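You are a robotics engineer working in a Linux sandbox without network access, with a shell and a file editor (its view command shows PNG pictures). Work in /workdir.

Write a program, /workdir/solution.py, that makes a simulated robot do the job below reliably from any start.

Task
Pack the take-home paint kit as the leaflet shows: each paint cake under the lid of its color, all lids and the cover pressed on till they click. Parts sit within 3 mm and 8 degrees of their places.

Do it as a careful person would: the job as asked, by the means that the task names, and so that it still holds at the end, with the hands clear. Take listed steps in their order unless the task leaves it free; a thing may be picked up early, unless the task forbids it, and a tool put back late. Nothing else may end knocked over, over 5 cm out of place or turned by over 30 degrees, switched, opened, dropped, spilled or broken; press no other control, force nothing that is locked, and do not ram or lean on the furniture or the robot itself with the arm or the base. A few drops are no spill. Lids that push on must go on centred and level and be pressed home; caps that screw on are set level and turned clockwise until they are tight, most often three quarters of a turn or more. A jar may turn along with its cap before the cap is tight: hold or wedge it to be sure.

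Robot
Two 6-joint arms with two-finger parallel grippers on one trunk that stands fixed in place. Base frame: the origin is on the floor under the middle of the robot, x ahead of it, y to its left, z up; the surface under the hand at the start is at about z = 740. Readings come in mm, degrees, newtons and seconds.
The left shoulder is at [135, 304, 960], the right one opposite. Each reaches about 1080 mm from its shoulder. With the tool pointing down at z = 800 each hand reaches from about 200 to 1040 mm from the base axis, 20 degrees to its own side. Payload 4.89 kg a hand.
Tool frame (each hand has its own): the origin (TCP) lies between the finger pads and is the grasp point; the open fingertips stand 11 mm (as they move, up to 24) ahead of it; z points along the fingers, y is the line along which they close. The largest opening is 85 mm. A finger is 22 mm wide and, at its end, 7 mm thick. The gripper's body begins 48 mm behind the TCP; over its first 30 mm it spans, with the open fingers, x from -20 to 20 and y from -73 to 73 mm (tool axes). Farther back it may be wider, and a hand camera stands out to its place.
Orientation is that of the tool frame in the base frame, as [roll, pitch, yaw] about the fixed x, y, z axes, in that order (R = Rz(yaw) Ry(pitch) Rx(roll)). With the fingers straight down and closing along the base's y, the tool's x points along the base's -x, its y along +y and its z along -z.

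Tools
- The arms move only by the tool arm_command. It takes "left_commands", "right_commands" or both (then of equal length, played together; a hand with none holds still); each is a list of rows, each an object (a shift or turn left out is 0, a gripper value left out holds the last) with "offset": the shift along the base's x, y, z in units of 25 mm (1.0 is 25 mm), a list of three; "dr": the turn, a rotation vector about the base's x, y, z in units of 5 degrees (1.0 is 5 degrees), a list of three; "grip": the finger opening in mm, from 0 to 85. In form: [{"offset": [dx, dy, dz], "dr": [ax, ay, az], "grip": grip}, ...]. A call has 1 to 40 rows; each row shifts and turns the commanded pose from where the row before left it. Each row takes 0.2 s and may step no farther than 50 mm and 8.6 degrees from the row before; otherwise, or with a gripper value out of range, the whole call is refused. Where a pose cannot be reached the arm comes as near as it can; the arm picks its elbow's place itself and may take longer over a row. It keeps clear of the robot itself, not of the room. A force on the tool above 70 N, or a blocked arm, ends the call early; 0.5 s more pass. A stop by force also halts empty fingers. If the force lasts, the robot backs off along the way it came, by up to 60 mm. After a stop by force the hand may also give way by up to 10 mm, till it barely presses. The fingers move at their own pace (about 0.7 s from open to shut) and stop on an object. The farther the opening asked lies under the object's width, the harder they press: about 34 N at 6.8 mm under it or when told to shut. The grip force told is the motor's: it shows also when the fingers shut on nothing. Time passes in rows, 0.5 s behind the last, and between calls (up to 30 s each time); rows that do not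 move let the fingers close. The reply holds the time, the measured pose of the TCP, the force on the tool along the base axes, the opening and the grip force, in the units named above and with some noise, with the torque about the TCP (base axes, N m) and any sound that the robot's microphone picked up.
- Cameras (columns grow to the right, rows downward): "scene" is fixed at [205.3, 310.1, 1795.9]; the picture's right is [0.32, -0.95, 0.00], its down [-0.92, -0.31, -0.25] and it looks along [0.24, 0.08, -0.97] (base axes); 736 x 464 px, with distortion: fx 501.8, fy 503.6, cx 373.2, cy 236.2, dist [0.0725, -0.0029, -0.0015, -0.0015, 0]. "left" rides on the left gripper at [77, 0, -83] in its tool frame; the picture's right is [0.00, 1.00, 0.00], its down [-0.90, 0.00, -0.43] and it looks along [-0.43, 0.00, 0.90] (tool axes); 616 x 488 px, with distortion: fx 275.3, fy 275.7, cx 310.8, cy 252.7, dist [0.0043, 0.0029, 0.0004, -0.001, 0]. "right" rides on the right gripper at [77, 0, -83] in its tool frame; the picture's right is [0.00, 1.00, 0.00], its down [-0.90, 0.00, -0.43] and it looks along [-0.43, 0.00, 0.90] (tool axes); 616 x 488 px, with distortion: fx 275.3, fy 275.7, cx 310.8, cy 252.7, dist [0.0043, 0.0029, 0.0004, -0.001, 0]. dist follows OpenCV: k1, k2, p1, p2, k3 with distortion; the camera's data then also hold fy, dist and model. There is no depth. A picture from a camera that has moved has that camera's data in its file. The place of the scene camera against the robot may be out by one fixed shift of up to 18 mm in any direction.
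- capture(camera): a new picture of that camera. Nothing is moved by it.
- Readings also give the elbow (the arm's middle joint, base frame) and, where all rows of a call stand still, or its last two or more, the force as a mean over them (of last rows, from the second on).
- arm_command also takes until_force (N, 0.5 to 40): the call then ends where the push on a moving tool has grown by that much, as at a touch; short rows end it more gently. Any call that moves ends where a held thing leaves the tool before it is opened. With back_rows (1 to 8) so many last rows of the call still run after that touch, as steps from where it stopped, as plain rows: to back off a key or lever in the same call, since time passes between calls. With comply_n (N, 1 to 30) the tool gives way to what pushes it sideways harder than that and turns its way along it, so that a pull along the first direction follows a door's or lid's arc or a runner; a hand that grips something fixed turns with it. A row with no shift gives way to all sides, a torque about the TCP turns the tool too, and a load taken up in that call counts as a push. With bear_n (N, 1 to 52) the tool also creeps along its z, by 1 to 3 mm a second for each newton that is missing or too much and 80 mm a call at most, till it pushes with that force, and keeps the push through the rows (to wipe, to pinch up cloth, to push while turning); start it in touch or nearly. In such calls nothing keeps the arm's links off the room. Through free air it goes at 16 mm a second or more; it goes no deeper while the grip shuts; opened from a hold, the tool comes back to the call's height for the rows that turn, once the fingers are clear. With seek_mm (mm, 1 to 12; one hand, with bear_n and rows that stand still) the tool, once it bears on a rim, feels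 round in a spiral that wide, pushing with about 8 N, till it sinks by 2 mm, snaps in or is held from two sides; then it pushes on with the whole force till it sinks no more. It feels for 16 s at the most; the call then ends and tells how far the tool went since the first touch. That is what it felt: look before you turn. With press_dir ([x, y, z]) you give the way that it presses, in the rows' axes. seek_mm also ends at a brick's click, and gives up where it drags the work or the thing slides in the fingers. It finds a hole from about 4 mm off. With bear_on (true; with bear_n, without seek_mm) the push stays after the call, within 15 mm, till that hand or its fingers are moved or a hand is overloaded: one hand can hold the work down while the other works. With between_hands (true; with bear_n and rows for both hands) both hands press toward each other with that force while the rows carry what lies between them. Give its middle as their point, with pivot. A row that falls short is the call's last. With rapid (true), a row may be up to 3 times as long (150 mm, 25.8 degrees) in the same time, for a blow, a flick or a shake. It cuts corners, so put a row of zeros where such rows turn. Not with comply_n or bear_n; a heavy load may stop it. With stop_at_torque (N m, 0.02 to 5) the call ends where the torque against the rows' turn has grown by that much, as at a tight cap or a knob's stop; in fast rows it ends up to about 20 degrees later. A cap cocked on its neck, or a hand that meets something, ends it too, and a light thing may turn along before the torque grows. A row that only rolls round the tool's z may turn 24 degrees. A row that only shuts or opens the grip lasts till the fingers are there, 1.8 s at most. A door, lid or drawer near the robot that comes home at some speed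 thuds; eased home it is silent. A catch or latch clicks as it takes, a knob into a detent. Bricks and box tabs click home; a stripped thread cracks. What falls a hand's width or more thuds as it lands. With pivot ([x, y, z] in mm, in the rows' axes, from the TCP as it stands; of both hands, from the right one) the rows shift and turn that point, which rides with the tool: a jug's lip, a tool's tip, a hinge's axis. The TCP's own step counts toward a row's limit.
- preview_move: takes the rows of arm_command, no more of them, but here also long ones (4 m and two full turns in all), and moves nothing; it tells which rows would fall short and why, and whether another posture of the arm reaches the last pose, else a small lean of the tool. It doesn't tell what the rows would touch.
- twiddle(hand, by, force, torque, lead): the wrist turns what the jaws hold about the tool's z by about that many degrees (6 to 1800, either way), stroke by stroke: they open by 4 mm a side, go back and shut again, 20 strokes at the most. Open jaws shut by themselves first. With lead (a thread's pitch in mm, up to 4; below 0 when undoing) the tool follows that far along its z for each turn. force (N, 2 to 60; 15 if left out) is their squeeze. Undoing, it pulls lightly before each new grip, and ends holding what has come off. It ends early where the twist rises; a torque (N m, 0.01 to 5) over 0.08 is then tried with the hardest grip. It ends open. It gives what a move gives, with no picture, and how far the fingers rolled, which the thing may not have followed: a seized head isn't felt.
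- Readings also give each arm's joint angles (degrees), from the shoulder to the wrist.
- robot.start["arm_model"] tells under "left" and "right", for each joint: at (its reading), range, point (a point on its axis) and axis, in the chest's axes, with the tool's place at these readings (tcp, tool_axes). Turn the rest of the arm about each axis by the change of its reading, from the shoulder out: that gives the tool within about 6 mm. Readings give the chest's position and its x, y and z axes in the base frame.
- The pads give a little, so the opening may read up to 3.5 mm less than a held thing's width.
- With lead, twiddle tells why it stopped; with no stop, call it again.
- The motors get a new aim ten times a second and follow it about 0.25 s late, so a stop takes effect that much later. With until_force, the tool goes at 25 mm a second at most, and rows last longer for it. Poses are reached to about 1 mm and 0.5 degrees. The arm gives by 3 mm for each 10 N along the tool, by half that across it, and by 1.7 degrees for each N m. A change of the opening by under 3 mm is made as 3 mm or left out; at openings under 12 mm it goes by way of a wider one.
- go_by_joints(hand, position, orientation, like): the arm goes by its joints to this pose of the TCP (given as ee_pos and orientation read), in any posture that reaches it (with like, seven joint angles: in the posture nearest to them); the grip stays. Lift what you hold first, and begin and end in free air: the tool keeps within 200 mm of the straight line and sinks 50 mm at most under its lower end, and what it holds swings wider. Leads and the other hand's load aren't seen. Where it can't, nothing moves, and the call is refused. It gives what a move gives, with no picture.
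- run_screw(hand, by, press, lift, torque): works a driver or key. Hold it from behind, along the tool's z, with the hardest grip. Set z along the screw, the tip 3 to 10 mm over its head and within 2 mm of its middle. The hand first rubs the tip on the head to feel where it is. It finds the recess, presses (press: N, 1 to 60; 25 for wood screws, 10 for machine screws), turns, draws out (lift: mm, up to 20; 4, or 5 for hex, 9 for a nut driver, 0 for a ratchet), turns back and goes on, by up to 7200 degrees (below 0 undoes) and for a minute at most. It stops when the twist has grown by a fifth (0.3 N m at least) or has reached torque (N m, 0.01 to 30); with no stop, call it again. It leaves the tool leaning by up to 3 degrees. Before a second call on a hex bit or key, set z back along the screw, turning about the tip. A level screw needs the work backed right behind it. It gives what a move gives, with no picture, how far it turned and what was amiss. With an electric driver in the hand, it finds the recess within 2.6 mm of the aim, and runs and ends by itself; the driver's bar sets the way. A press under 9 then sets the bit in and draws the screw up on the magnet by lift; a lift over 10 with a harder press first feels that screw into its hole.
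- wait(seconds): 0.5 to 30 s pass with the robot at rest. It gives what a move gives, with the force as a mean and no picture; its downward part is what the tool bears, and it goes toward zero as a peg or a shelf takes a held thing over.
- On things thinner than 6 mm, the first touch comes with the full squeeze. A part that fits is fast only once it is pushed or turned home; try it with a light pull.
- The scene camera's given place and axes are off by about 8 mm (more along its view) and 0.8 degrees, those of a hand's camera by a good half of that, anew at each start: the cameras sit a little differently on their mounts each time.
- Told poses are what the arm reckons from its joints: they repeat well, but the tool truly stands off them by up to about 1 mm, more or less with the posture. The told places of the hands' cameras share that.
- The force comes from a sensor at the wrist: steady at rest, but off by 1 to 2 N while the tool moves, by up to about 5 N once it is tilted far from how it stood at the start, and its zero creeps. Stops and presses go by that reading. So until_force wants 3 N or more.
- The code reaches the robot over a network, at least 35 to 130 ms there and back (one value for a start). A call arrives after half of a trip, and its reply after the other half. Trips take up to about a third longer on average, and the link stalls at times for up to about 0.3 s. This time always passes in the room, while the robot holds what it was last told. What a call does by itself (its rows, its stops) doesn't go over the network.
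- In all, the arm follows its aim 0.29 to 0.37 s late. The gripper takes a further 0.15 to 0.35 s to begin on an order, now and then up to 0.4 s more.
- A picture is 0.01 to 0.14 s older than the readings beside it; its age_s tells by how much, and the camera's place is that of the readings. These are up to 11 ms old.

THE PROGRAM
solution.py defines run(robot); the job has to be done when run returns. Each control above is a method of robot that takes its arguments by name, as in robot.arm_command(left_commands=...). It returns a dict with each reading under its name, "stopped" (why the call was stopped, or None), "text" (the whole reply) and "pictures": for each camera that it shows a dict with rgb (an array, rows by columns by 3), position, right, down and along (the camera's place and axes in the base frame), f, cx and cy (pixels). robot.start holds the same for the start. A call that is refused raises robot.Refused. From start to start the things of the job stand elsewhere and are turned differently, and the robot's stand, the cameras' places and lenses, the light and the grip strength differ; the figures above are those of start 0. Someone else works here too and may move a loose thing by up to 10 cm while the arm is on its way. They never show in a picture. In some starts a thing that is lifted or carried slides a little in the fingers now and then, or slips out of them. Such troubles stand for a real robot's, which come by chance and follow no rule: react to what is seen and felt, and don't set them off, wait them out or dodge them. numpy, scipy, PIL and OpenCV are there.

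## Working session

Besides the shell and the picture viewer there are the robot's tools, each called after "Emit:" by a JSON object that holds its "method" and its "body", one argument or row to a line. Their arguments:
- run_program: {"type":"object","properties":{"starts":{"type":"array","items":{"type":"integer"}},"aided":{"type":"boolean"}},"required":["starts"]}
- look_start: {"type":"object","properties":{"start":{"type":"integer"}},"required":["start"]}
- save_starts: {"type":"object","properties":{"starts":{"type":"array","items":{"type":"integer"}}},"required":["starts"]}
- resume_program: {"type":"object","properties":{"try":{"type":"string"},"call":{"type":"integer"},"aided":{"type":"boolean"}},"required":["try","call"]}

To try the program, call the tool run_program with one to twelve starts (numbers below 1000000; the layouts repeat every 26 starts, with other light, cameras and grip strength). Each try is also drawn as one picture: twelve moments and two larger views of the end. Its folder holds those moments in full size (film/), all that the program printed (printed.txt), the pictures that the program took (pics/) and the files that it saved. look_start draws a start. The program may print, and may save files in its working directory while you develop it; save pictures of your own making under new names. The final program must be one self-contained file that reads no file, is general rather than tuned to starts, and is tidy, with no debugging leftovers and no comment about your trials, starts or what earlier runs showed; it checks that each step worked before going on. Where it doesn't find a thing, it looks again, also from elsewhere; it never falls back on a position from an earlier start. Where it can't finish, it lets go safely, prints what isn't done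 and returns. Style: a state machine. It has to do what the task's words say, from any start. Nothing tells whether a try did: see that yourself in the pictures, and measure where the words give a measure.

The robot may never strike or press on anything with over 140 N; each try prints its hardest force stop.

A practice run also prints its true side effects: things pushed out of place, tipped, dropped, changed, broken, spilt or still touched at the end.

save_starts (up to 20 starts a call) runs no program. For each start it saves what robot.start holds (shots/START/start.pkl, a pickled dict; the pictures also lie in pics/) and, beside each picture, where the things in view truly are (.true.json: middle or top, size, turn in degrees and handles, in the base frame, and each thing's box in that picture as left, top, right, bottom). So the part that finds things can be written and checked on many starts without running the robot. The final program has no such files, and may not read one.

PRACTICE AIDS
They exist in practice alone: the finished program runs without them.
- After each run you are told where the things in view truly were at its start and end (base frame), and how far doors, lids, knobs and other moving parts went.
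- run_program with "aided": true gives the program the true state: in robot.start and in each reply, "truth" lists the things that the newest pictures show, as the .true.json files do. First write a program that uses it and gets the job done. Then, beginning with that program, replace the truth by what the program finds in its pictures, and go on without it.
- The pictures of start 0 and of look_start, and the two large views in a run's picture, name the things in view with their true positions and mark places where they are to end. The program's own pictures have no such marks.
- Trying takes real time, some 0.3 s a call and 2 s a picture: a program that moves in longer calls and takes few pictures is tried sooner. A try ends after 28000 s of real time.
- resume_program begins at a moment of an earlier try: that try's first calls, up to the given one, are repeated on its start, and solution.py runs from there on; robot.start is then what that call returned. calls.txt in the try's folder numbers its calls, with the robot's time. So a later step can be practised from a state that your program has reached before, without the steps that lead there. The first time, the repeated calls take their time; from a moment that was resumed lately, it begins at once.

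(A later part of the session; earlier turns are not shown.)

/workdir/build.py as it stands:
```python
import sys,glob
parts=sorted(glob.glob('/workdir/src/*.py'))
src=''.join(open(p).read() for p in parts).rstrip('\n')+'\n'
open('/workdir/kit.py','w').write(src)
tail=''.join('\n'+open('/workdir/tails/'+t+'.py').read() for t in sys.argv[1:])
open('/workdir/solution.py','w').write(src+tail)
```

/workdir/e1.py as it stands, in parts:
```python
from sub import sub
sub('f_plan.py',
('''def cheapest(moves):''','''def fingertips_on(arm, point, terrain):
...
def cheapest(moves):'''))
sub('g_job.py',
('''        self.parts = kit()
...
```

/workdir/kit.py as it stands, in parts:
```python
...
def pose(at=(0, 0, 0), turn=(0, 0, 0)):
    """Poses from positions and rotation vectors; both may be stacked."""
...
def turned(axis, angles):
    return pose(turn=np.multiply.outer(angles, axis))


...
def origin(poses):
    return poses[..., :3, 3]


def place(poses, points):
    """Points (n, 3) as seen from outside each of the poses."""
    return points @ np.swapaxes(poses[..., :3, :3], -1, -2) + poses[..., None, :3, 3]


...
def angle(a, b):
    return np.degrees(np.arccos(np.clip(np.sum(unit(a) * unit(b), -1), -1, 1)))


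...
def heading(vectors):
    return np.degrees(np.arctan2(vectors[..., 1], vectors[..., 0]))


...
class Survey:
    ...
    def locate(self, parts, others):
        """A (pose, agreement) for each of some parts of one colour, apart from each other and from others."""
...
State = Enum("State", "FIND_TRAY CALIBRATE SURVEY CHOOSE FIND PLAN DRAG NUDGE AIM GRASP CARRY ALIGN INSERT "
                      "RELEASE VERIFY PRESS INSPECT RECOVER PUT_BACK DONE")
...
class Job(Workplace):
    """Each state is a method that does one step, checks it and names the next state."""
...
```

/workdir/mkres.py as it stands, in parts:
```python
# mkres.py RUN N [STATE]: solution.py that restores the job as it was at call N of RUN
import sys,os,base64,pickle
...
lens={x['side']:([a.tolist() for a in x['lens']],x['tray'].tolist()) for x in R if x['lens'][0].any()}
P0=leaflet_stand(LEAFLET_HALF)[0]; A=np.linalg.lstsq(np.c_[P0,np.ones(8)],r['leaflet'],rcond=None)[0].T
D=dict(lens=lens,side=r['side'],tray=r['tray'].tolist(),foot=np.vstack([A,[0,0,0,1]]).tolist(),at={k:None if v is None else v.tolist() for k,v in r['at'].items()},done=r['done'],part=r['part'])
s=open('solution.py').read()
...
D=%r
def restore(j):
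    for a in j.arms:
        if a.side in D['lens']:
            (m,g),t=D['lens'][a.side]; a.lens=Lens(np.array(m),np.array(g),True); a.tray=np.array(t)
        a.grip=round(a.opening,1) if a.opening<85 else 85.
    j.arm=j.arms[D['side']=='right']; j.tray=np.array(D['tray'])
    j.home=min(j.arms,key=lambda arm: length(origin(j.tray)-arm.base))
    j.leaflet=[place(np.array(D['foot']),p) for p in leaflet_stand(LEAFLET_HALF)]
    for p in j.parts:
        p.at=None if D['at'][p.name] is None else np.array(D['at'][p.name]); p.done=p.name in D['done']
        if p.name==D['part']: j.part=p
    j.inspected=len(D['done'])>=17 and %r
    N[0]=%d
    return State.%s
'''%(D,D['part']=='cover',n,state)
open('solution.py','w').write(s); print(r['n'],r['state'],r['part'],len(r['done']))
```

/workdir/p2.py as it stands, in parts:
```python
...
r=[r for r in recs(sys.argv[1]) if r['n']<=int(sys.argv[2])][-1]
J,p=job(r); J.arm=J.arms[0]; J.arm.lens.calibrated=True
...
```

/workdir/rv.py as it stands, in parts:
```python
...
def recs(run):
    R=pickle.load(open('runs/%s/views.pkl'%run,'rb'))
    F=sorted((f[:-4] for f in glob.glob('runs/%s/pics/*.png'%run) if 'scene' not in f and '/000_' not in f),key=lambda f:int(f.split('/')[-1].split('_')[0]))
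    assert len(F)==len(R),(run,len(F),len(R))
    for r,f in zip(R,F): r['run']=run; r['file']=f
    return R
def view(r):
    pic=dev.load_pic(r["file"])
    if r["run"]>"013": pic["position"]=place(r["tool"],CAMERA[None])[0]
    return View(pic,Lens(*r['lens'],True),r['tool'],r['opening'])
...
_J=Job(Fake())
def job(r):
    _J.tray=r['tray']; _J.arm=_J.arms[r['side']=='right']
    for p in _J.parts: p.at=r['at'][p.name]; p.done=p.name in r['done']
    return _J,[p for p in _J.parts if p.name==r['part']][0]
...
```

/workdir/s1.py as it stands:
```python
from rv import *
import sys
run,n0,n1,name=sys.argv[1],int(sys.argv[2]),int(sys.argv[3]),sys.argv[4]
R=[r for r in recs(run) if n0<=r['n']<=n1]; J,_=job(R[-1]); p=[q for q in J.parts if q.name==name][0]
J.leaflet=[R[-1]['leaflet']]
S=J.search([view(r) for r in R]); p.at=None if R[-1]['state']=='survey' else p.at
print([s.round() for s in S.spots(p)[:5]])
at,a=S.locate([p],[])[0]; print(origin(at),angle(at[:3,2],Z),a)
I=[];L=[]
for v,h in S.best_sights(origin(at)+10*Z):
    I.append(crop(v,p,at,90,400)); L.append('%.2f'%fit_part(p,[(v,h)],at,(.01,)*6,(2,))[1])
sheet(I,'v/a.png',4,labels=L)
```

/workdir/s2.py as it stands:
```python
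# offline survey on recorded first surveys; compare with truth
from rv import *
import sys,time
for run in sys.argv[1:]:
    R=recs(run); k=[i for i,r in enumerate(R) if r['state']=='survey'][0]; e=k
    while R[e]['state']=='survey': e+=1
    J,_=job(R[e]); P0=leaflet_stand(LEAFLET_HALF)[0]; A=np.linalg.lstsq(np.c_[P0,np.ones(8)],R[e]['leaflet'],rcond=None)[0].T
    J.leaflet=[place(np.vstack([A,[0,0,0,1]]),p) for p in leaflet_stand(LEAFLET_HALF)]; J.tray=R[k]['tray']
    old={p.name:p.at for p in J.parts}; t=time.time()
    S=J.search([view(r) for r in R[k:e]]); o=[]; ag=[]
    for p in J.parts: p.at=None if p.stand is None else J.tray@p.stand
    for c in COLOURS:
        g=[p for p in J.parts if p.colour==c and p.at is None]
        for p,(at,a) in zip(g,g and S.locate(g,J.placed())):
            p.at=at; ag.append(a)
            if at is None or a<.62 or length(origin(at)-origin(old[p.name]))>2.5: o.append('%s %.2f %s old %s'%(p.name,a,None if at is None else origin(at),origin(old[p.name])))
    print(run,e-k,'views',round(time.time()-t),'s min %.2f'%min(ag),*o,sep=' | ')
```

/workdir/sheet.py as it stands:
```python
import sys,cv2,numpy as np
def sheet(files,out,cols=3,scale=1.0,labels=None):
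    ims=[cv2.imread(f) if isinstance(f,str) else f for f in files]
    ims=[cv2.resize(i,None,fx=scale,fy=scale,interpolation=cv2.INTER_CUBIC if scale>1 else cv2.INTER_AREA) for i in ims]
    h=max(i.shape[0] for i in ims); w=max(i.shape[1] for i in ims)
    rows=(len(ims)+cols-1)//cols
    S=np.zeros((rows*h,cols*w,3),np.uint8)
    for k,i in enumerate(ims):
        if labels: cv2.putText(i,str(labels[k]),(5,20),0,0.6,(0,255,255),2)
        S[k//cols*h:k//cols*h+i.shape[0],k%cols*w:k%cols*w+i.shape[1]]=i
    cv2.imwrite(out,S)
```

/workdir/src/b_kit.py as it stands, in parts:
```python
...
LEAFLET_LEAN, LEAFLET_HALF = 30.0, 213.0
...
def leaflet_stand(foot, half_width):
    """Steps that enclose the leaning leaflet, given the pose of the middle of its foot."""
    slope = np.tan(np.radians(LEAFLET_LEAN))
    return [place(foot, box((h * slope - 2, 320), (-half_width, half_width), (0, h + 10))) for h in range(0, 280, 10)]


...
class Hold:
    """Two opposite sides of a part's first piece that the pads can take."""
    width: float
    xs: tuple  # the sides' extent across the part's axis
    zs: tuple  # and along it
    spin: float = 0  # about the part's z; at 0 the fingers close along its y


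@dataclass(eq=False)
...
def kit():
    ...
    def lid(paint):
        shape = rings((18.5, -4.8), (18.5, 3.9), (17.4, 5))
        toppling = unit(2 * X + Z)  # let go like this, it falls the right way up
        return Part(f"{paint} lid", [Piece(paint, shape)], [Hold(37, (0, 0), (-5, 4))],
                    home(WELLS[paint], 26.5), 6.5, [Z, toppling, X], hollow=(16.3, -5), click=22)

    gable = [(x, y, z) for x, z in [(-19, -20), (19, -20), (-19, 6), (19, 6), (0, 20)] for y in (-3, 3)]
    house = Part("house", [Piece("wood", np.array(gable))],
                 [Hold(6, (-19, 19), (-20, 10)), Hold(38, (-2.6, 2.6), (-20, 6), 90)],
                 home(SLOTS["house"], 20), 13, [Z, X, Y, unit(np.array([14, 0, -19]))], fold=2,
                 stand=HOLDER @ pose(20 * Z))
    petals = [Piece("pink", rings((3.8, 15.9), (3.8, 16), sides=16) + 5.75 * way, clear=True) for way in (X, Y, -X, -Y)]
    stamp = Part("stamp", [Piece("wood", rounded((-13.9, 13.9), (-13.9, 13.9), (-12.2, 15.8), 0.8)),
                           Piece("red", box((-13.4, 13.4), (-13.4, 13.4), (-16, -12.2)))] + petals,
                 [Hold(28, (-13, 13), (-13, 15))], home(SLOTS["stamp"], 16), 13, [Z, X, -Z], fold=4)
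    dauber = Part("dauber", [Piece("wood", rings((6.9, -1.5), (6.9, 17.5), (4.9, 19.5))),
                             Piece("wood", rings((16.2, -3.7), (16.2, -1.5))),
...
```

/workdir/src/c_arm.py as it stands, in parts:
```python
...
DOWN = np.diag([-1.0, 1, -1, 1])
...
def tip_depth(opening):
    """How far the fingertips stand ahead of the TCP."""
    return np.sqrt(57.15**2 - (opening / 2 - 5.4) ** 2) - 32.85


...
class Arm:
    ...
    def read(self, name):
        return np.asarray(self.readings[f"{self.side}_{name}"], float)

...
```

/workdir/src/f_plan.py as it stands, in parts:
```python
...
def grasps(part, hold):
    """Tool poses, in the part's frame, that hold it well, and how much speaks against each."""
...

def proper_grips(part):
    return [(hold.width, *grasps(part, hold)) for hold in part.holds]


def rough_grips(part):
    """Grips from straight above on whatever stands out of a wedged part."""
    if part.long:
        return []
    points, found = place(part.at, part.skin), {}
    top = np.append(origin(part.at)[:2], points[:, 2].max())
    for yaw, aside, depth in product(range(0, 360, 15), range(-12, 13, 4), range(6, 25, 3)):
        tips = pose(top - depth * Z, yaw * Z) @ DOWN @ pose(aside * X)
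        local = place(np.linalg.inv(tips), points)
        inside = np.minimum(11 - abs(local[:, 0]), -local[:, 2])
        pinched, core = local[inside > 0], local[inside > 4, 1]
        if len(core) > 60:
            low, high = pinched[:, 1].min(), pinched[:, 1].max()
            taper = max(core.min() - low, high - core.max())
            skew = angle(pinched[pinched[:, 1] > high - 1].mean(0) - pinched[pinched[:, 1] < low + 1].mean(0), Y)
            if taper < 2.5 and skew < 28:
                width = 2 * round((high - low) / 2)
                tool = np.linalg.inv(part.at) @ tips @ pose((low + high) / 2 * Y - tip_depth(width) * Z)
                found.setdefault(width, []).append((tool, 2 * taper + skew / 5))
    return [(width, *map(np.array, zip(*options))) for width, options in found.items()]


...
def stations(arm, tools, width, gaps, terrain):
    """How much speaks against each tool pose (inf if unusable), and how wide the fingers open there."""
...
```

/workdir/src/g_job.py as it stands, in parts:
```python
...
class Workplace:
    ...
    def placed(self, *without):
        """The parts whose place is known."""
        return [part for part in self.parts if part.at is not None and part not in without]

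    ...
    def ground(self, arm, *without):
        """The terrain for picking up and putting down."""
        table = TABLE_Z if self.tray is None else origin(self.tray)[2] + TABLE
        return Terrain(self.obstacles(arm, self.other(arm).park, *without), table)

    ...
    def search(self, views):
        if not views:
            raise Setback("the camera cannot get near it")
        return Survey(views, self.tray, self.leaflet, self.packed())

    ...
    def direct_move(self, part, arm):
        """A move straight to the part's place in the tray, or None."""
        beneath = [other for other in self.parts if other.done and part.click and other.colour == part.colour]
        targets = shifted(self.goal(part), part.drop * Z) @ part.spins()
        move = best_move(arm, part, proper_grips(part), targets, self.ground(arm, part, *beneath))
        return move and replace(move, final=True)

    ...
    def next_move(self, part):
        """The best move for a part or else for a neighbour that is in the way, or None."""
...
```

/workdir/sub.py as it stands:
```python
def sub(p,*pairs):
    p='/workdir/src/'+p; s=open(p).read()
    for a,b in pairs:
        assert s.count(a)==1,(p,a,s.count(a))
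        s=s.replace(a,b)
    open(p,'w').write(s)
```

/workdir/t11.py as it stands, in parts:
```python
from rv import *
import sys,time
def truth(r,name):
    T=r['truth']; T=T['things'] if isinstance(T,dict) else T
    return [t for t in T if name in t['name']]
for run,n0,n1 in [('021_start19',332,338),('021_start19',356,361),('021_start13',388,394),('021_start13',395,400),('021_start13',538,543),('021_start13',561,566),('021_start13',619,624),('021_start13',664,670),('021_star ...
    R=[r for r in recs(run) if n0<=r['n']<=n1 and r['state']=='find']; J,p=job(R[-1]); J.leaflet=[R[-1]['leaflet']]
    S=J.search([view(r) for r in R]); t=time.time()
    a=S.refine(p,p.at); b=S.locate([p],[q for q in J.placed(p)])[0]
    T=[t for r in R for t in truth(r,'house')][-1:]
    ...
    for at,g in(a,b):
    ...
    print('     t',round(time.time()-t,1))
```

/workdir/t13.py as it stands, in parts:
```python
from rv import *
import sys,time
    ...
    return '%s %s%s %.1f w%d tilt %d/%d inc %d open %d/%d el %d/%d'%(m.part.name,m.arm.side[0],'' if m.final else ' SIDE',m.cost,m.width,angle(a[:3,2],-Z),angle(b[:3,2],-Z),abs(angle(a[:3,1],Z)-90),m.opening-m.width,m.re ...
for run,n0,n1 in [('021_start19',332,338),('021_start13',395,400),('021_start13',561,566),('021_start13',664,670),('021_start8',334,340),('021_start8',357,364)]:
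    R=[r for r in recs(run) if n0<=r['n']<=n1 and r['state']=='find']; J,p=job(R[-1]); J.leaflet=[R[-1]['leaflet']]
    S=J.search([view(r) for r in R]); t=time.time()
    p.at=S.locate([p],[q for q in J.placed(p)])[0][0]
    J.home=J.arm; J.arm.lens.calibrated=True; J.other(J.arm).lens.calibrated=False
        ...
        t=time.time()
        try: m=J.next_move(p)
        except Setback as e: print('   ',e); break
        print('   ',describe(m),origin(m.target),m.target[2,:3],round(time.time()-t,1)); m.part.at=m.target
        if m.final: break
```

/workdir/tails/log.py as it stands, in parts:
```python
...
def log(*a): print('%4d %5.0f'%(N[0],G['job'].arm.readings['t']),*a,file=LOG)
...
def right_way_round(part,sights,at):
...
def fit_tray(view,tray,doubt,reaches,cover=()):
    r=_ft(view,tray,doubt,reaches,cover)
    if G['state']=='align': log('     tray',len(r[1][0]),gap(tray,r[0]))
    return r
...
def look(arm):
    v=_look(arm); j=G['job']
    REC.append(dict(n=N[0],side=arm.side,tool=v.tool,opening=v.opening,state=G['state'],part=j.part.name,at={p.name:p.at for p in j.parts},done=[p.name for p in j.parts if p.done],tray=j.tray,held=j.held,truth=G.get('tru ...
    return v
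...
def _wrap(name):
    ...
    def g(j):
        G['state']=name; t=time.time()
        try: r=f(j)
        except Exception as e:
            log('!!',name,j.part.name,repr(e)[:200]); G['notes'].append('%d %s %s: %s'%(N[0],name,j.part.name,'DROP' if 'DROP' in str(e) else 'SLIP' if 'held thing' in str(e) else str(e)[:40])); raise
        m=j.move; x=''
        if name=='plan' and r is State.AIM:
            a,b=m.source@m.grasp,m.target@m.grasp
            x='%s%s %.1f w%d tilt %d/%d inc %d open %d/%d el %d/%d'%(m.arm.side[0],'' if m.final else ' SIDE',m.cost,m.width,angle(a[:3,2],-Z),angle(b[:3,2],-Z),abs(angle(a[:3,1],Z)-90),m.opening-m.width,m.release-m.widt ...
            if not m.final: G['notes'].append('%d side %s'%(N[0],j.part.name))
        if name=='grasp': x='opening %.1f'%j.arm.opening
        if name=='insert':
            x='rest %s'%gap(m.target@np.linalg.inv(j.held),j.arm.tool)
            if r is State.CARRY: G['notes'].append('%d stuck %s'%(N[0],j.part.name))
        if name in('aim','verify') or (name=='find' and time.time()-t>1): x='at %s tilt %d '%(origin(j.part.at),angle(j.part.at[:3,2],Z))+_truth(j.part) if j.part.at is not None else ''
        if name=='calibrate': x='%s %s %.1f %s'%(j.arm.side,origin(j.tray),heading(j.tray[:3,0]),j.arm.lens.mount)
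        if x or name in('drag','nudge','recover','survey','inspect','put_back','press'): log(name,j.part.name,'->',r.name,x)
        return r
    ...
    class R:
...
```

```bash
cd /workdir && python - <<'E'
import re
s=open('tails/log.py').read()
s=s.replace("leaflet=j.leaflet[0]))","leaflet=j.leaflet[0] if j.leaflet else None))")
s=s.replace("        if name=='calibrate':","        if name=='track': x='%s %.1f'%(origin(j.tray),heading(j.tray[:3,0]))\n        if name=='calibrate':")
s=s.replace("    if G['state']=='align': log(","    if G['state'] in('align','track'): log(")
s=s.replace("'' if m.final else ' SIDE',m.cost","'' if m.final else ' SIDE'+' ROUGH'*(m.width not in [h.width for h in j.part.holds])+' up %s'%m.target[2,:3],m.cost")
open('tails/log.py','w').write(s)
s=open('rv.py').read()
s=s.replace("    for r,f in zip(R,F): r['run']=run; r['file']=f\n","""    for r,f in zip(R,F):
        r['run']=run; r['file']=f
        if run<'025' and r['tray'] is not None: r['leaflet']=place(r['tray'],r['leaflet'])
""")
s=s.replace("def job(r):\n","""def foot(r):
    P0=leaflet_stand(np.eye(4),LEAFLET_HALF)[0]; return np.vstack([np.linalg.lstsq(np.c_[P0,np.ones(8)],r['leaflet'],rcond=None)[0].T,[0,0,0,1]])
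def job(r):
    _J.leaflet=leaflet_stand(foot(r),LEAFLET_HALF)
""")
open('rv.py','w').write(s)
s=open('mkres.py').read()
s=s.replace("P0=leaflet_stand(LEAFLET_HALF)[0]; A=np.linalg.lstsq(np.c_[P0,np.ones(8)],r['leaflet'],rcond=None)[0].T\n","")
s=s.replace("np.vstack([A,[0,0,0,1]]).tolist()","foot(r).tolist()").replace("[place(np.array(D['foot']),p) for p in leaflet_stand(LEAFLET_HALF)]","leaflet_stand(np.array(D['foot']),LEAFLET_HALF)")
s=s.replace("    N[0]=%d\n","    N[0]=%d; j.jolted=True\n    if os.environ.get('X') or %r: _c=Job.choose; Job.choose=lambda j: State.DONE if [p for p in j.parts if p.name==D['part']][0].done else _c(j)\n").replace("n,state)\nopen","n,'only' in sys.argv,state)\nopen")
open('mkres.py','w').write(s)
for f in ('s1.py','t11.py','t13.py'):
    s=open(f).read(); s=s.replace("; J.leaflet=[R[-1]['leaflet']]","").replace("J.leaflet=[R[-1]['leaflet']]\n",""); open(f,'w').write(s)
s=open('s2.py').read()
s=re.sub(r"; P0=leaflet.*\n    J.leaflet=.*; J.tray","; J.tray",s); open('s2.py','w').write(s)
s=open('t13.py').read()
s=s.replace("('021_start19',332,338),","('021_start19',332,338),('024_start41',349,353),('024_start26',318,322),('024_start26',351,355),('024_start26',375,379),('024_start26',393,397),('024_start47',234,238),('024_start47',258,262),")
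s=s.replace("p.at=S.locate([p],[q for q in J.placed(p)])[0][0]","p.at=right_way_round(p,S.sights,S.locate([p],[q for q in J.placed(p)])[0][0])")
s=s.replace("        try: m=J.next_move(p)\n        except Setback as e: print('   ',e); break\n","        m=J.next_move(p)\n        if m is None: print('    NUDGE'); break\n")
open('t13.py','w').write(s)
E
python build.py >/dev/null; python t13.py
```

```text
021_start19 332 [815.7 167.  771.3] [ 0.5  0.7 -0.6]
    brush l SIDE 3.7 w15 tilt 0/0 inc 0 open 17/9 el 81/78 [632.9 -54.  759. ] [1. 0. 0.] 1.8
    NUDGE
024_start41 349 [463.3 534.9 779.5] [ 0.6  0.8 -0.2]
    house l SIDE 24.0 w42 tilt 0/56 inc 0 open 9/9 el 135/75 [507.9 193.  771.1] [1. 0. 0.] 0.6
    house l 7.8 w6 tilt 52/37 inc 0 open 17/9 el 132/152 [526.8 447.4 777.1] [0. 0. 1.] 0.1
024_start26 318 [387.  625.2 754.7] [ 0.  1. -0.]
    house l 17.7 w38 tilt 60/29 inc 0 open 17/9 el 151/124 [527.  397.2 776.7] [0. 0. 1.] 0.2
024_start26 351 [494.2 446.2 772.7] [0. 1. 0.]
    NUDGE
024_start26 375 [463.1 438.2 772.7] [-0.  1. -0.]
    house l SIDE 24.9 w38 tilt 22/67 inc 0 open 9/9 el 154/44 [596.3 208.9 771.7] [0. 0. 1.] 0.2
    house l 3.2 w6 tilt 0/0 inc 0 open 17/9 el 110/128 [527.  397.2 776.7] [0. 0. 1.] 0.3
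024_start26 393 [458.4 422.9 767.8] [-0.2  0.9 -0.4]
    NUDGE
024_start47 234 [533.5 488.8 776.5] [ 0.   0.1 -1. ]
    green lid l SIDE 45.4 w37 tilt 42/45 inc 2 open 17/9 el 122/153 [442.5 215.2 771.2] [-1. -0.  0.] 0.8
    green lid l 7.1 w37 tilt 52/37 inc 0 open 17/9 el 95/145 [502.6 630.7 784.2] [0. 0. 1.] 0.2
024_start47 258 [467.7 218.7 757.9] [ 0.1  0.  -1. ]
    green lid l SIDE 35.9 w37 tilt 62/49 inc 1 open 17/9 el 80/128 [442.5 215.2 771.4] [-0.9 -0.   0.4] 0.5
    green lid l 5.7 w37 tilt 25/37 inc 0 open 17/9 el 130/145 [502.6 630.7 784.2] [0. 0. 1.] 0.6
021_start13 395 [765.2 -21.1 786.5] [ 0.6  0.  -0.8]
    house r SIDE 28.6 w6 tilt 31/22 inc 0 open 17/9 el 87/74 [ 689.8 -262.3  771.4] [1. 0. 0.] 3.2
    house r 7.3 w6 tilt 52/37 inc 0 open 17/9 el 125/50 [ 759.1 -127.1  777.4] [0. 0. 1.] 0.1
021_start13 561 [ 756.6 -125.5  772.8] [-0.6 -0.  -0.8]
    house r SIDE 28.9 w6 tilt 22/29 inc 0 open 17/9 el 81/62 [ 689.8 -262.3  771.4] [1. 0. 0.] 2.8
    house r 7.4 w6 tilt 52/37 inc 0 open 17/9 el 125/50 [ 759.1 -127.1  777.4] [0. 0. 1.] 0.1
021_start13 664 [ 686.6 -261.6  768.5] [ 0.6 -0.  -0.8]
    house r SIDE 28.5 w6 tilt 31/22 inc 0 open 17/9 el 119/74 [ 689.8 -262.3  771.4] [1. 0. 0.] 1.9
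    house r 7.4 w6 tilt 52/37 inc 0 open 17/9 el 125/50 [ 759.1 -127.1  777.4] [0. 0. 1.] 0.1
021_start8 334 [463.1 503.6 773.6] [0. 1. 0.]
    house l SIDE 23.9 w38 tilt 22/67 inc 0 open 17/9 el 152/52 [530.8 149.9 772.6] [0. 0. 1.] 0.2
    house l 3.3 w6 tilt 0/0 inc 0 open 17/9 el 116/128 [527.1 448.3 777.6] [0. 0. 1.] 0.2
021_start8 357 [509.  171.9 755.6] [-0.  1.  0.]
    house l SIDE 23.1 w38 tilt 22/67 inc 0 open 17/9 el 136/52 [530.8 149.9 772.6] [0. 0. 1.] 0.2
    house l 3.3 w6 tilt 0/0 inc 0 open 17/9 el 116/128 [527.1 448.3 777.6] [0. 0. 1.] 0.3
```

```bash
cd /workdir && python - <<'E'
from sub import sub
sub('b_kit.py',('''    spin: float = 0  # about the part's z; at 0 the fingers close along its y
''','''    spin: float = 0  # about the part's z; at 0 the fingers close along its y
    firm: bool = True  # whether it will do for putting the part in its place
'''),('(-20, 6), 90)','(-20, 6), 90, firm=False)'))
sub('f_plan.py',('''def proper_grips(part):
    return [(hold.width, *grasps(part, hold)) for hold in part.holds]''','''def proper_grips(part, firm=False):
    return [(hold.width, *grasps(part, hold)) for hold in part.holds if hold.firm or not firm]'''),
('range(6, 25, 3)','(4.5, 7, 9.5, 12, 14.5, 17, 20, 24)'),
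('local[inside > 4, 1]','local[inside > 3, 1]'),('len(core) > 60','len(core) > 40'),('taper < 2.5 and skew < 28','taper < 2.5 and skew < 30'))
sub('g_job.py',('proper_grips(part), targets, self.ground(arm, part, *beneath)','proper_grips(part, firm=True), targets, self.ground(arm, part, *beneath)'))
E
python build.py >/dev/null; python t13.py | head -19
```

```text
021_start19 332 [815.7 167.  771.3] [ 0.5  0.7 -0.6]
    brush l SIDE 3.7 w15 tilt 0/0 inc 0 open 17/9 el 81/78 [632.9 -54.  759. ] [1. 0. 0.] 2.0
    NUDGE
024_start41 349 [463.3 534.9 779.5] [ 0.6  0.8 -0.2]
    house l SIDE 21.7 w40 tilt 0/56 inc 0 open 9/9 el 135/75 [507.9 193.  771.1] [1. 0. 0.] 0.7
    house l 7.8 w6 tilt 52/37 inc 0 open 17/9 el 132/152 [526.8 447.4 777.1] [0. 0. 1.] 0.1
024_start26 318 [387.  625.2 754.7] [ 0.  1. -0.]
    house l SIDE 26.4 w38 tilt 60/29 inc 0 open 17/9 el 151/122 [618.5 120.9 771.7] [0. 0. 1.] 0.1
    house l 3.4 w6 tilt 0/0 inc 0 open 17/9 el 100/128 [527.  397.2 776.7] [0. 0. 1.] 0.2
024_start26 351 [494.2 446.2 772.7] [0. 1. 0.]
    house l SIDE 27.5 w44 tilt 0/0 inc 0 open 17/9 el 134/105 [596.5 120.9 754.7] [-0.  1. -0.] 0.9
    house l SIDE 23.4 w38 tilt 22/67 inc 0 open 17/9 el 115/44 [596.3 208.9 771.7] [0. 0. 1.] 0.1
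    house l 3.2 w6 tilt 0/0 inc 0 open 17/9 el 110/128 [527.  397.2 776.7] [0. 0. 1.] 0.2
024_start26 375 [463.1 438.2 772.7] [-0.  1. -0.]
    house l SIDE 24.9 w38 tilt 22/67 inc 0 open 9/9 el 154/44 [596.3 208.9 771.7] [0. 0. 1.] 0.1
    house l 3.2 w6 tilt 0/0 inc 0 open 17/9 el 110/128 [527.  397.2 776.7] [0. 0. 1.] 0.1
024_start26 393 [458.4 422.9 767.8] [-0.2  0.9 -0.4]
    NUDGE
024_start47 234 [533.5 488.8 776.5] [ 0.   0.1 -1. ]
```

```bash
cd /workdir && cat > t15.py <<'E'
from rv import *
for run,n0,n1 in [('021_start19',332,338),('024_start26',393,397)]:
    R=[r for r in recs(run) if n0<=r['n']<=n1 and r['state']=='find']; J,part=job(R[-1])
    S=J.search([view(r) for r in R]); part.at=S.locate([part],J.placed(part))[0][0]
    terrain=J.ground(J.arm,part); print(place(np.linalg.inv(J.tray),place(part.at,part.points)))
    points = place(part.at, part.skin); O=[]
    top = np.append(origin(part.at)[:2], points[:, 2].max())
    for yaw, aside, depth in product(range(0, 180, 15), range(-16, 17, 4), (4.5, 7, 9.5, 12, 14.5, 17, 20, 24)):
        tips = pose(top - depth * Z, yaw * Z) @ DOWN @ pose(aside * X)
        local = place(np.linalg.inv(tips), points)
        inside = np.minimum(11 - abs(local[:, 0]), -local[:, 2])
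        pinched, core = local[inside > 0], local[inside > 3, 1]
        if len(core) > 40:
            low, high = pinched[:, 1].min(), pinched[:, 1].max()
            taper = max(core.min() - low, high - core.max())
            skew = angle(pinched[pinched[:, 1] > high - 1].mean(0) - pinched[pinched[:, 1] < low + 1].mean(0), Y)
            width = 2 * round((high - low) / 2)
            tool = tips @ pose((low + high) / 2 * Y - tip_depth(width) * Z)
            c=stations(J.arm,np.array([tool,tool@turned(Z,180)]),width,(17,9),terrain)[0].min()
            if np.isfinite(c): O.append((taper,skew,yaw-heading(J.tray[:3,0]),aside,depth,width,c))
    print(np.array(sorted(O))[:12])
E
python t15.py
```

```text
[[-39.9  26.7   2.4]
 [-44.2  26.9   6.5]
 [-24.8  -3.7  19.5]
 [-29.1  -3.5  23.6]
 [-54.5  11.1 -12.4]
 [-58.9  11.3  -8.3]
 [-39.4 -19.3   4.7]
 [-43.8 -19.1   8.8]
 [-54.9 -12.5 -11.8]
 [-59.2 -12.3  -7.7]]
[[  0.8   2.7 179.9  -4.   20.   46.    1. ]
 [  0.8   2.7 179.9   0.   20.   46.    1. ]
 [  0.8   2.7 179.9   4.   20.   46.    1. ]
 [  0.8   2.7 179.9   8.   20.   46.    1.7]
 [  0.9  10.7 194.9   4.   20.   46.    1.7]
 [  3.5  10.3 194.9   0.   20.   46.    1. ]
 [  4.   26.7 149.9   8.    9.5  24.    1.8]
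 [  4.   24.9 149.9   8.    7.   18.    1.8]
 [  4.7  14.5 164.9   8.    9.5  26.    2.7]
 [  4.7  14.5 164.9  12.    9.5  26.    4.7]
 [  4.7  12.  164.9   4.   12.   32.    3.8]
 [  4.7  12.9 164.9   8.    7.   18.    1.8]]
[[-27.8 -53.3   6.7]
 [-30.3 -54.3  12.1]
 [-26.6 -90.8   0.6]
 [-29.1 -91.8   6. ]
 [-51.4 -52.3  -4. ]
 [-53.9 -53.3   1.3]
 [-50.3 -89.8 -10.2]
 [-52.8 -90.7  -4.8]
 [-63.6 -70.5 -12.9]
 [-66.1 -71.4  -7.5]]
[[  0.3   6.6  -0.1 -16.    9.5  38.    1. ]
 [  0.3   8.2  -0.1 -12.    9.5  38.    1. ]
 [  1.2   6.   14.9 -16.    9.5  42.    1. ]
 [  1.6   9.6 164.9  16.    9.5  40.    1.7]
 [  1.9  10.8  14.9 -12.    9.5  42.    1. ]
 [  1.9  11.3  14.9  -8.    9.5  42.    1. ]
 [  1.9  11.3  14.9  -4.    9.5  42.    1. ]
 [  3.    9.4  -0.1  -8.    9.5  38.    1. ]
 [  3.4   1.7  29.9 -12.    9.5  44.    1. ]
 [  3.4   1.7  29.9  -8.    9.5  44.    1. ]
 [  3.4   1.7  29.9  -4.    9.5  44.    1. ]
 [  3.8  20.1 149.9  16.    9.5  38.    1.1]]
```

```bash
cd /workdir && ls && wc -l src/*.py && cat src/a_base.py src/b_kit.py
```

```text
__pycache__
b1.py
build.py
cal0.npy
d1.py
d2.py
d3.py
d4.py
d5.py
dev.py
e1.py
found.pkl
h1.py
h2.py
kin_t.py
kit.py
lg.sh
mkres.py
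o1.py
o2.py
o3.py
o4.py
o5.py
o6.py
o7.py
p1.py
p2.py
pics
raw.py
rec.py
runs
rv.py
s1.py
s1.txt
s2.py
sheet.py
shots
shp.py
solution.py
src
src_bak1
start0
sub.py
t1.py
t10.py
t11.py
t12.py
t13.py
t14.py
t15.py
t2.py
t3.py
t4.py
t5.py
t6.py
t7.py
t8.py
t9.py
tails
v
xlib.py
  132 src/a_base.py
  227 src/b_kit.py
  267 src/c_arm.py
  187 src/d_view.py
  242 src/e_fit.py
  196 src/f_plan.py
  181 src/g_job.py
  422 src/h_states.py
 1854 total
"""Pack the take-home paint kit as its leaflet shows.

The program finds the tray, calibrates the hand cameras on it and surveys the
loose parts.  A state machine then takes the parts in the leaflet's order
through FIND, PLAN, AIM, GRASP, CARRY, INSERT and VERIFY.  A part that lies
awkwardly is first stood on a free spot of the board.

Lengths are in mm, angles in degrees, forces in N; poses are 4 x 4 matrices.
"""
from contextlib import suppress
from dataclasses import dataclass, field, replace
from enum import Enum
from functools import cached_property, lru_cache
from itertools import combinations, product

import cv2
import numpy as np
from scipy.optimize import least_squares
from scipy.spatial import ConvexHull
from scipy.spatial.transform import Rotation


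class Setback(Exception):
    """A step did not work out; the state machine decides how to go on."""


# ---------------------------------------------------------------- geometry

X, Y, Z = np.eye(3)


def pose(at=(0, 0, 0), turn=(0, 0, 0)):
    """Poses from positions and rotation vectors; both may be stacked."""
    at, turn = np.broadcast_arrays(np.asarray(at, float), np.asarray(turn, float))
    out = np.tile(np.eye(4), at.shape[:-1] + (1, 1))
    rotation = Rotation.from_rotvec(np.radians(turn).reshape(-1, 3))
    out[..., :3, :3] = rotation.as_matrix().reshape(at.shape + (3,))
    out[..., :3, 3] = at
    return out


def frame(x, y, z, at):
    """Poses from their axes and origins."""
    top = np.stack(np.broadcast_arrays(x, y, z, at), -1)
    return np.concatenate([top, np.broadcast_to([0, 0, 0, 1.0], top.shape[:-2] + (1, 4))], -2)


def turned(axis, angles):
    return pose(turn=np.multiply.outer(angles, axis))


def swung(start, end):
    """The shortest turn that takes one direction to another."""
    return turned(unit(np.cross(start, end) + 1e-7 * Y), angle(start, end))


def origin(poses):
    return poses[..., :3, 3]


def place(poses, points):
    """Points (n, 3) as seen from outside each of the poses."""
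    return points @ np.swapaxes(poses[..., :3, :3], -1, -2) + poses[..., None, :3, 3]


def shifted(poses, by):
    return pose(by) @ poses


def nudged(poses, by):
    """Shift (by[:3]) and turn (by[3:]) poses about their own origins, in base axes."""
    by = np.asarray(by, float)
    return pose(origin(poses) + by[..., :3], by[..., 3:]) @ shifted(poses, -origin(poses))


def gap(start, end):
    """The nudge that takes start to end."""
    turn = end[..., :3, :3] @ np.swapaxes(start[..., :3, :3], -1, -2)
    vector = Rotation.from_matrix(turn.reshape(-1, 3, 3)).as_rotvec().reshape(turn.shape[:-1])
    return np.concatenate([origin(end) - origin(start), np.degrees(vector)], -1)


def length(vectors):
    return np.linalg.norm(vectors, axis=-1)


def unit(vectors):
    return vectors / np.maximum(length(vectors), 1e-9)[..., None]


def angle(a, b):
    return np.degrees(np.arccos(np.clip(np.sum(unit(a) * unit(b), -1), -1, 1)))


def compass(degrees):
    """Level unit vectors with these headings."""
    a = np.radians(degrees)
    return np.stack([np.cos(a), np.sin(a), np.zeros_like(a)], -1)


def heading(vectors):
    return np.degrees(np.arctan2(vectors[..., 1], vectors[..., 0]))


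def rings(*profile, sides=24):
    """Points of a turned shape from its (radius, z) profile."""
    circle = compass(np.arange(sides) * 360 / sides)
    return np.concatenate([r * circle + z * Z for r, z in profile])


def box(xs, ys, zs, spacing=np.inf):
    """Corners of a box, or points on its faces at most spacing apart."""
    axes = [np.linspace(a, b, max(2, 1 + int(np.ceil(abs(b - a) / spacing)))) for a, b in (xs, ys, zs)]
    points = np.array(list(product(*axes)))
    return points[((points == points.min(0)) | (points == points.max(0))).any(1)]


def rounded(xs, ys, zs, radius):
    """Points of a box with rounded edges."""
    ball = unit(box((-1, 1), (-1, 1), (-1, 1), 1))
    core = box(*[(a + radius, b - radius) for a, b in (xs, ys, zs)])
    points = (core[:, None] + radius * ball).reshape(-1, 3)
    return points[ConvexHull(points).vertices]


def fill(image, points, value, margin=0):
    """Paint the convex hull of 2-D points, grown by margin pixels."""
    hull = cv2.convexHull(np.round(np.clip(points, -9000, 9000) * 8).astype(np.int32))
    cv2.fillConvexPoly(image, hull, value, shift=3)
    if margin:
        cv2.polylines(image, [hull], True, value, int(2 * margin), shift=3)


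# ------------------------------------------------------- the kit's fixed parts
# The tray frame has its origin in the middle of the tray's top face, x toward
# the leaflet and y to the left.

TABLE_Z = 740.0
TABLE, BOARD, FLOOR = -30.0, -18.0, -13.0
TRAY_HALF = (73.9, 111.7)
BOARD_X, BOARD_Y = (-173, 132), (-418, 418)
WELL_RADIUS = 16.4
WELLS = {"red": (46.8, 85.6), "orange": (46.8, 36.8), "yellow": (46.8, -12.0),
         "dauber": (46.8, -60.8), "green": (-3.0, 85.6), "blue": (-3.0, 36.8),
         "purple": (-3.0, -12.0)}
SLOTS = {"stamp": (-3.0, -60.8, 14.4, 14.4), "house": (21.9, -97.6, 19.4, 3.4),
         "brush": (-49.8, 42.8, 8.0, 60.4), "stick": (-49.8, -67.8, 10.95, 35.5)}
RECESSES = [SLOTS[name][:2] + (20.35, 13.85) for name in ("stick", "brush")]
HOLDER = pose((-135, 180, BOARD), 90 * Z)  # in which the house stands at first
LEAFLET_LEAN, LEAFLET_HALF = 30.0, 213.0
STANDS = [place(HOLDER, box((-29.5, 29.5), (-13.5, 13.5), (0, 10)))] + [
    box((x - 15, x + 15), (y - 4, y + 4), (BOARD, -5)) for x, y in [(-123, -28), (-123, 42), (-135, 255), (-135, 300)]]


def in_cut_out(points):
    """Which points of the tray's top face lie in one of its openings."""
    flat = points[..., None, :2]
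    oblongs = np.array(list(SLOTS.values()) + RECESSES)
    return ((length(flat - np.array(list(WELLS.values()))) < WELL_RADIUS).any(-1)
            | (abs(flat - oblongs[:, :2]) < oblongs[:, 2:]).all(-1).any(-1))


def tray_edges():
    """Points on the edges of the tray's top face, with normals that point off the white."""
    points, normals = [], []
    for x, y in WELLS.values():
        ring = compass(np.arange(0, 360, 15.0))
        points += list(WELL_RADIUS * ring + (x, y, 0))
        normals += list(-ring)
    oblongs = [((0, 0) + TRAY_HALF, 1)] + [(o, -1) for o in list(SLOTS.values()) + RECESSES]
    for ((x, y, a, b), outward), side in product(oblongs, (-1, 1)):
        for out, reach, along, half in ((X, a, Y, b), (Y, b, X, a)):
            for t in np.linspace(2.5 - half, half - 2.5, max(2, int(half / 3))):
                points.append(side * reach * out + t * along + (x, y, 0))
                normals.append(side * outward * out)
    points, normals = np.array(points), np.array(normals)
    tangents = np.cross(Z, normals)
    clear = ~(in_cut_out(points - normals + 2 * tangents) | in_cut_out(points - normals - 2 * tangents))
    return points[clear], normals[clear]


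EDGE_POINTS, EDGE_NORMALS = tray_edges()


def fixtures():
    """Convex pieces, in the tray frame, of the board and the tray."""
    a, b = TRAY_HALF
    pieces = [box(BOARD_X, BOARD_Y, (TABLE, BOARD)), box((-a - 9, a + 9), (-b - 9, b + 9), (BOARD, -11))]
    x, half = RECESSES[0][0], RECESSES[0][2] - 1
    pieces += [box((-a, x - half), (-b, b), (BOARD, 0)), box((x + half, a), (-b, b), (BOARD, 0))]
    ends = [-b] + [y + s * h for _, y, _, h in RECESSES for s in (-1, 1)] + [b]
    pieces += [box((-a, a), ends[i:i + 2], (BOARD, 0)) for i in (0, 2, 4)]
    return pieces


def leaflet_stand(foot, half_width):
    """Steps that enclose the leaning leaflet, given the pose of the middle of its foot."""
    slope = np.tan(np.radians(LEAFLET_LEAN))
    return [place(foot, box((h * slope - 2, 320), (-half_width, half_width), (0, h + 10))) for h in range(0, 280, 10)]


FIXTURES = fixtures()


# ------------------------------------------------------------------- the parts

# Hue, its tolerance, and the least and most saturation after white balance.
COLOURS = {"red": (1, 8, 0.42, 2), "orange": (22, 6, 0.5, 2), "yellow": (48, 7, 0.48, 2),
           "green": (132, 20, 0.28, 2), "teal": (186, 10, 0.42, 2), "blue": (220, 9, 0.44, 2),
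           "purple": (264, 14, 0.32, 2), "pink": (330, 13, 0.3, 2), "wood": (35, 5, 0.24, 0.62),
           "brown": (24, 8, 0.25, 0.62), "white": (0, 180, -1, 0.09)}


class Piece:
    """A convex piece of a part; one without a colour is not looked for."""

    def __init__(self, colour, points, clear=False):
        self.colour, self.points = colour, points
        self.planes = np.unique(ConvexHull(self.points).equations.round(4), axis=0)
        self.opaque = not clear

    def outside(self, points):
        """How far points lie outside each of the piece's faces."""
        return points @ self.planes[:, :3].T + self.planes[:, 3]

    def hides(self, points, eye):
        """Which points lie behind this piece as seen from the eye."""
        rate = (eye - points) @ self.planes[:, :3].T + 1e-9
        crossing = -(self.outside(points) + 0.15) / rate
        return np.where(rate < 0, crossing, 0).max(1).clip(0) < np.where(rate > 0, crossing, 1).min(1)


@dataclass(eq=False)
class Hold:
    """Two opposite sides of a part's first piece that the pads can take."""
    width: float
    xs: tuple  # the sides' extent across the part's axis
    zs: tuple  # and along it
    spin: float = 0  # about the part's z; at 0 the fingers close along its y
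    firm: bool = True  # whether it will do for putting the part in its place


@dataclass(eq=False)
class Part:
    """A part of the kit.  Its frame's z is its axis of symmetry."""
    name: str
    pieces: list
    holds: list
    goal: np.ndarray  # its place, in the tray frame
    entry: float  # how far above its place it first meets the rim
    stances: list  # the directions of its frame that can point up when it rests, handiest first
    fold: int = 0  # how many turns about z look alike; 0 if it is round
    hollow: tuple = None  # (radius, z) of the recess that tells its two ends apart
    click: float = 0  # the usual force for pressing it on, if it clicks
    drop: float = 0  # how far above its place it is let go
    stand: np.ndarray = None  # where to look for it first, in the tray frame
    at: np.ndarray = None  # where it was last seen, in the base frame
    sure: bool = False  # whether that is good enough to plan on
    snapped: bool = False  # whether its click has been heard
    done: bool = False
    setbacks: int = 0

    @property
    def colour(self):
        return self.pieces[0].colour

    @cached_property
    def points(self):
        return np.concatenate([piece.points for piece in self.pieces])

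    @cached_property
    def shell(self):
        return box(*zip(self.points.min(0), self.points.max(0)), 16)

    @cached_property
    def skin(self):
        """Points about a millimetre apart all over the part."""
        grid = np.mgrid[[slice(a, b + 0.5) for a, b in zip(self.points.min(0), self.points.max(0))]].reshape(3, -1).T
        return grid[np.any([abs(piece.outside(grid).max(1) + 0.5) < 0.6 for piece in self.pieces], 0)]

    @cached_property
    def long(self):
        return np.ptp(self.points, axis=0).max() > 60

    def hulls(self, at):
        return [place(at, piece.points) for piece in self.pieces]

    def depth(self, at):
        """How far the part reaches below its origin."""
        return -(self.points @ at[2, :3]).min()

    def top(self):
        """The point over the part's origin that is level with its highest."""
        return origin(self.at) + (self.points @ self.at[2, :3]).max() * Z

    def reversed(self, at):
        """The pose with the ends of the first piece swapped."""
        zs = self.pieces[0].points[:, 2]
        return at @ pose((zs.min() + zs.max()) * Z, 180 * X)

    def lookalikes(self, at):
        """Other poses in which the outline is much the same."""
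        if self.name == "house":  # a nearly regular pentagon
            return list(at @ pose(-2 * Z) @ turned(Y, [72, 144, 216, 288]) @ pose(2 * Z))
        return [self.reversed(at)] if abs(at[2, 2]) < 0.7 else []

    def spins(self):
        return turned(Z, np.arange(0, 360, 360 / (self.fold or 24)))

    def error(self, at, goal):
        """How far a pose is from a goal, as (shift, turn) and up to the part's symmetry."""
        turn = length(gap(at, goal @ self.spins())[:, 3:]).min() if self.fold else angle(at[:3, 2], goal[:3, 2])
        return length(origin(at) - origin(goal)), turn


def kit():
    """The parts in the order of the leaflet."""
    def home(xy, z, turn=(0, 0, 0)):
        return pose((xy[0], xy[1], FLOOR + z), turn)

    def cake(paint):
        shape = rings((14.5, -14.2), (16, -12.7), (16, 12.1), (14.5, 13.6))
        return Part(f"{paint} cake", [Piece(paint, shape)], [Hold(32, (0, 0), (-12.5, 12.5))],
                    home(WELLS[paint], 14), 13, [Z, X], hollow=(14.0, 13.8))

    def lid(paint):
        shape = rings((18.5, -4.8), (18.5, 3.9), (17.4, 5))
        toppling = unit(2 * X + Z)  # let go like this, it falls the right way up
        return Part(f"{paint} lid", [Piece(paint, shape)], [Hold(37, (0, 0), (-5, 4))],
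                    home(WELLS[paint], 26.5), 6.5, [Z, toppling, X], hollow=(16.3, -5), click=22)

    gable = [(x, y, z) for x, z in [(-19, -20), (19, -20), (-19, 6), (19, 6), (0, 20)] for y in (-3, 3)]
    house = Part("house", [Piece("wood", np.array(gable))],
                 [Hold(6, (-19, 19), (-20, 10)), Hold(38, (-2.6, 2.6), (-20, 6), 90, firm=False)],
                 home(SLOTS["house"], 20), 13, [Z, X, Y, unit(np.array([14, 0, -19]))], fold=2,
                 stand=HOLDER @ pose(20 * Z))
    petals = [Piece("pink", rings((3.8, 15.9), (3.8, 16), sides=16) + 5.75 * way, clear=True) for way in (X, Y, -X, -Y)]
    stamp = Part("stamp", [Piece("wood", rounded((-13.9, 13.9), (-13.9, 13.9), (-12.2, 15.8), 0.8)),
                           Piece("red", box((-13.4, 13.4), (-13.4, 13.4), (-16, -12.2)))] + petals,
                 [Hold(28, (-13, 13), (-13, 15))], home(SLOTS["stamp"], 16), 13, [Z, X, -Z], fold=4)
    dauber = Part("dauber", [Piece("wood", rings((6.9, -1.5), (6.9, 17.5), (4.9, 19.5))),
                             Piece("wood", rings((16.2, -3.7), (16.2, -1.5))),
                             Piece("yellow", rings((14.5, -19.5), (16, -18), (16, -3.7)))],
                  [Hold(14.3, (0, 0), (-1, 17))], home(WELLS["dauber"], 19.5), 13, [Z, X, -Z])
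    stick = Part("stick", [Piece("pink", rings((9.1, -34.6), (10.5, -33.2), (10.5, 13))),
                           Piece("white", rings((10.6, 13), (10.6, 34), (10.1, 34.6)), clear=True)],
                 [Hold(21, (0, 0), (-33, 33))], home(SLOTS["stick"], 10.5, 90 * X), 13, [X, Z, -Z], drop=7.5)
    brush = Part("brush", [Piece("teal", rings((4.5, -59.5), (7.4, -55.5), (7.4, 19.5))),
                           Piece(None, rings((7.4, 19.5), (7.4, 40.3))),
                           Piece("brown", rings((6.7, 40.3), (6.5, 51.5), (3.7, 59.4)))],
                 [Hold(15, (0, 0), (-30, 30))], home(SLOTS["brush"], 7.5, 90 * X), 10, [X], drop=4.5)
    handle = Piece("teal", rounded((-34, 34), (-6.6, 6.6), (-9.8, 8.5), 2.5))
    cover = Part("cover", [handle, Piece(None, box((-115.5, 115.5), (-77.5, 77.5), (-57, -9)), clear=True)],
                 [Hold(14, (-30, 30), (-9, 6)), Hold(70, (-5, 5), (-9, 6.5), 90)],
                 home((0, 0), 58, 90 * Z), 12, [Z], fold=2, click=35)
    paints = ["yellow", "orange", "red", "purple", "blue", "green"]
    return ([cake(paint) for paint in paints] + [lid(paint) for paint in paints[3:] + paints[:3]]
            + [house, stamp, dauber, stick, brush, cover])
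```

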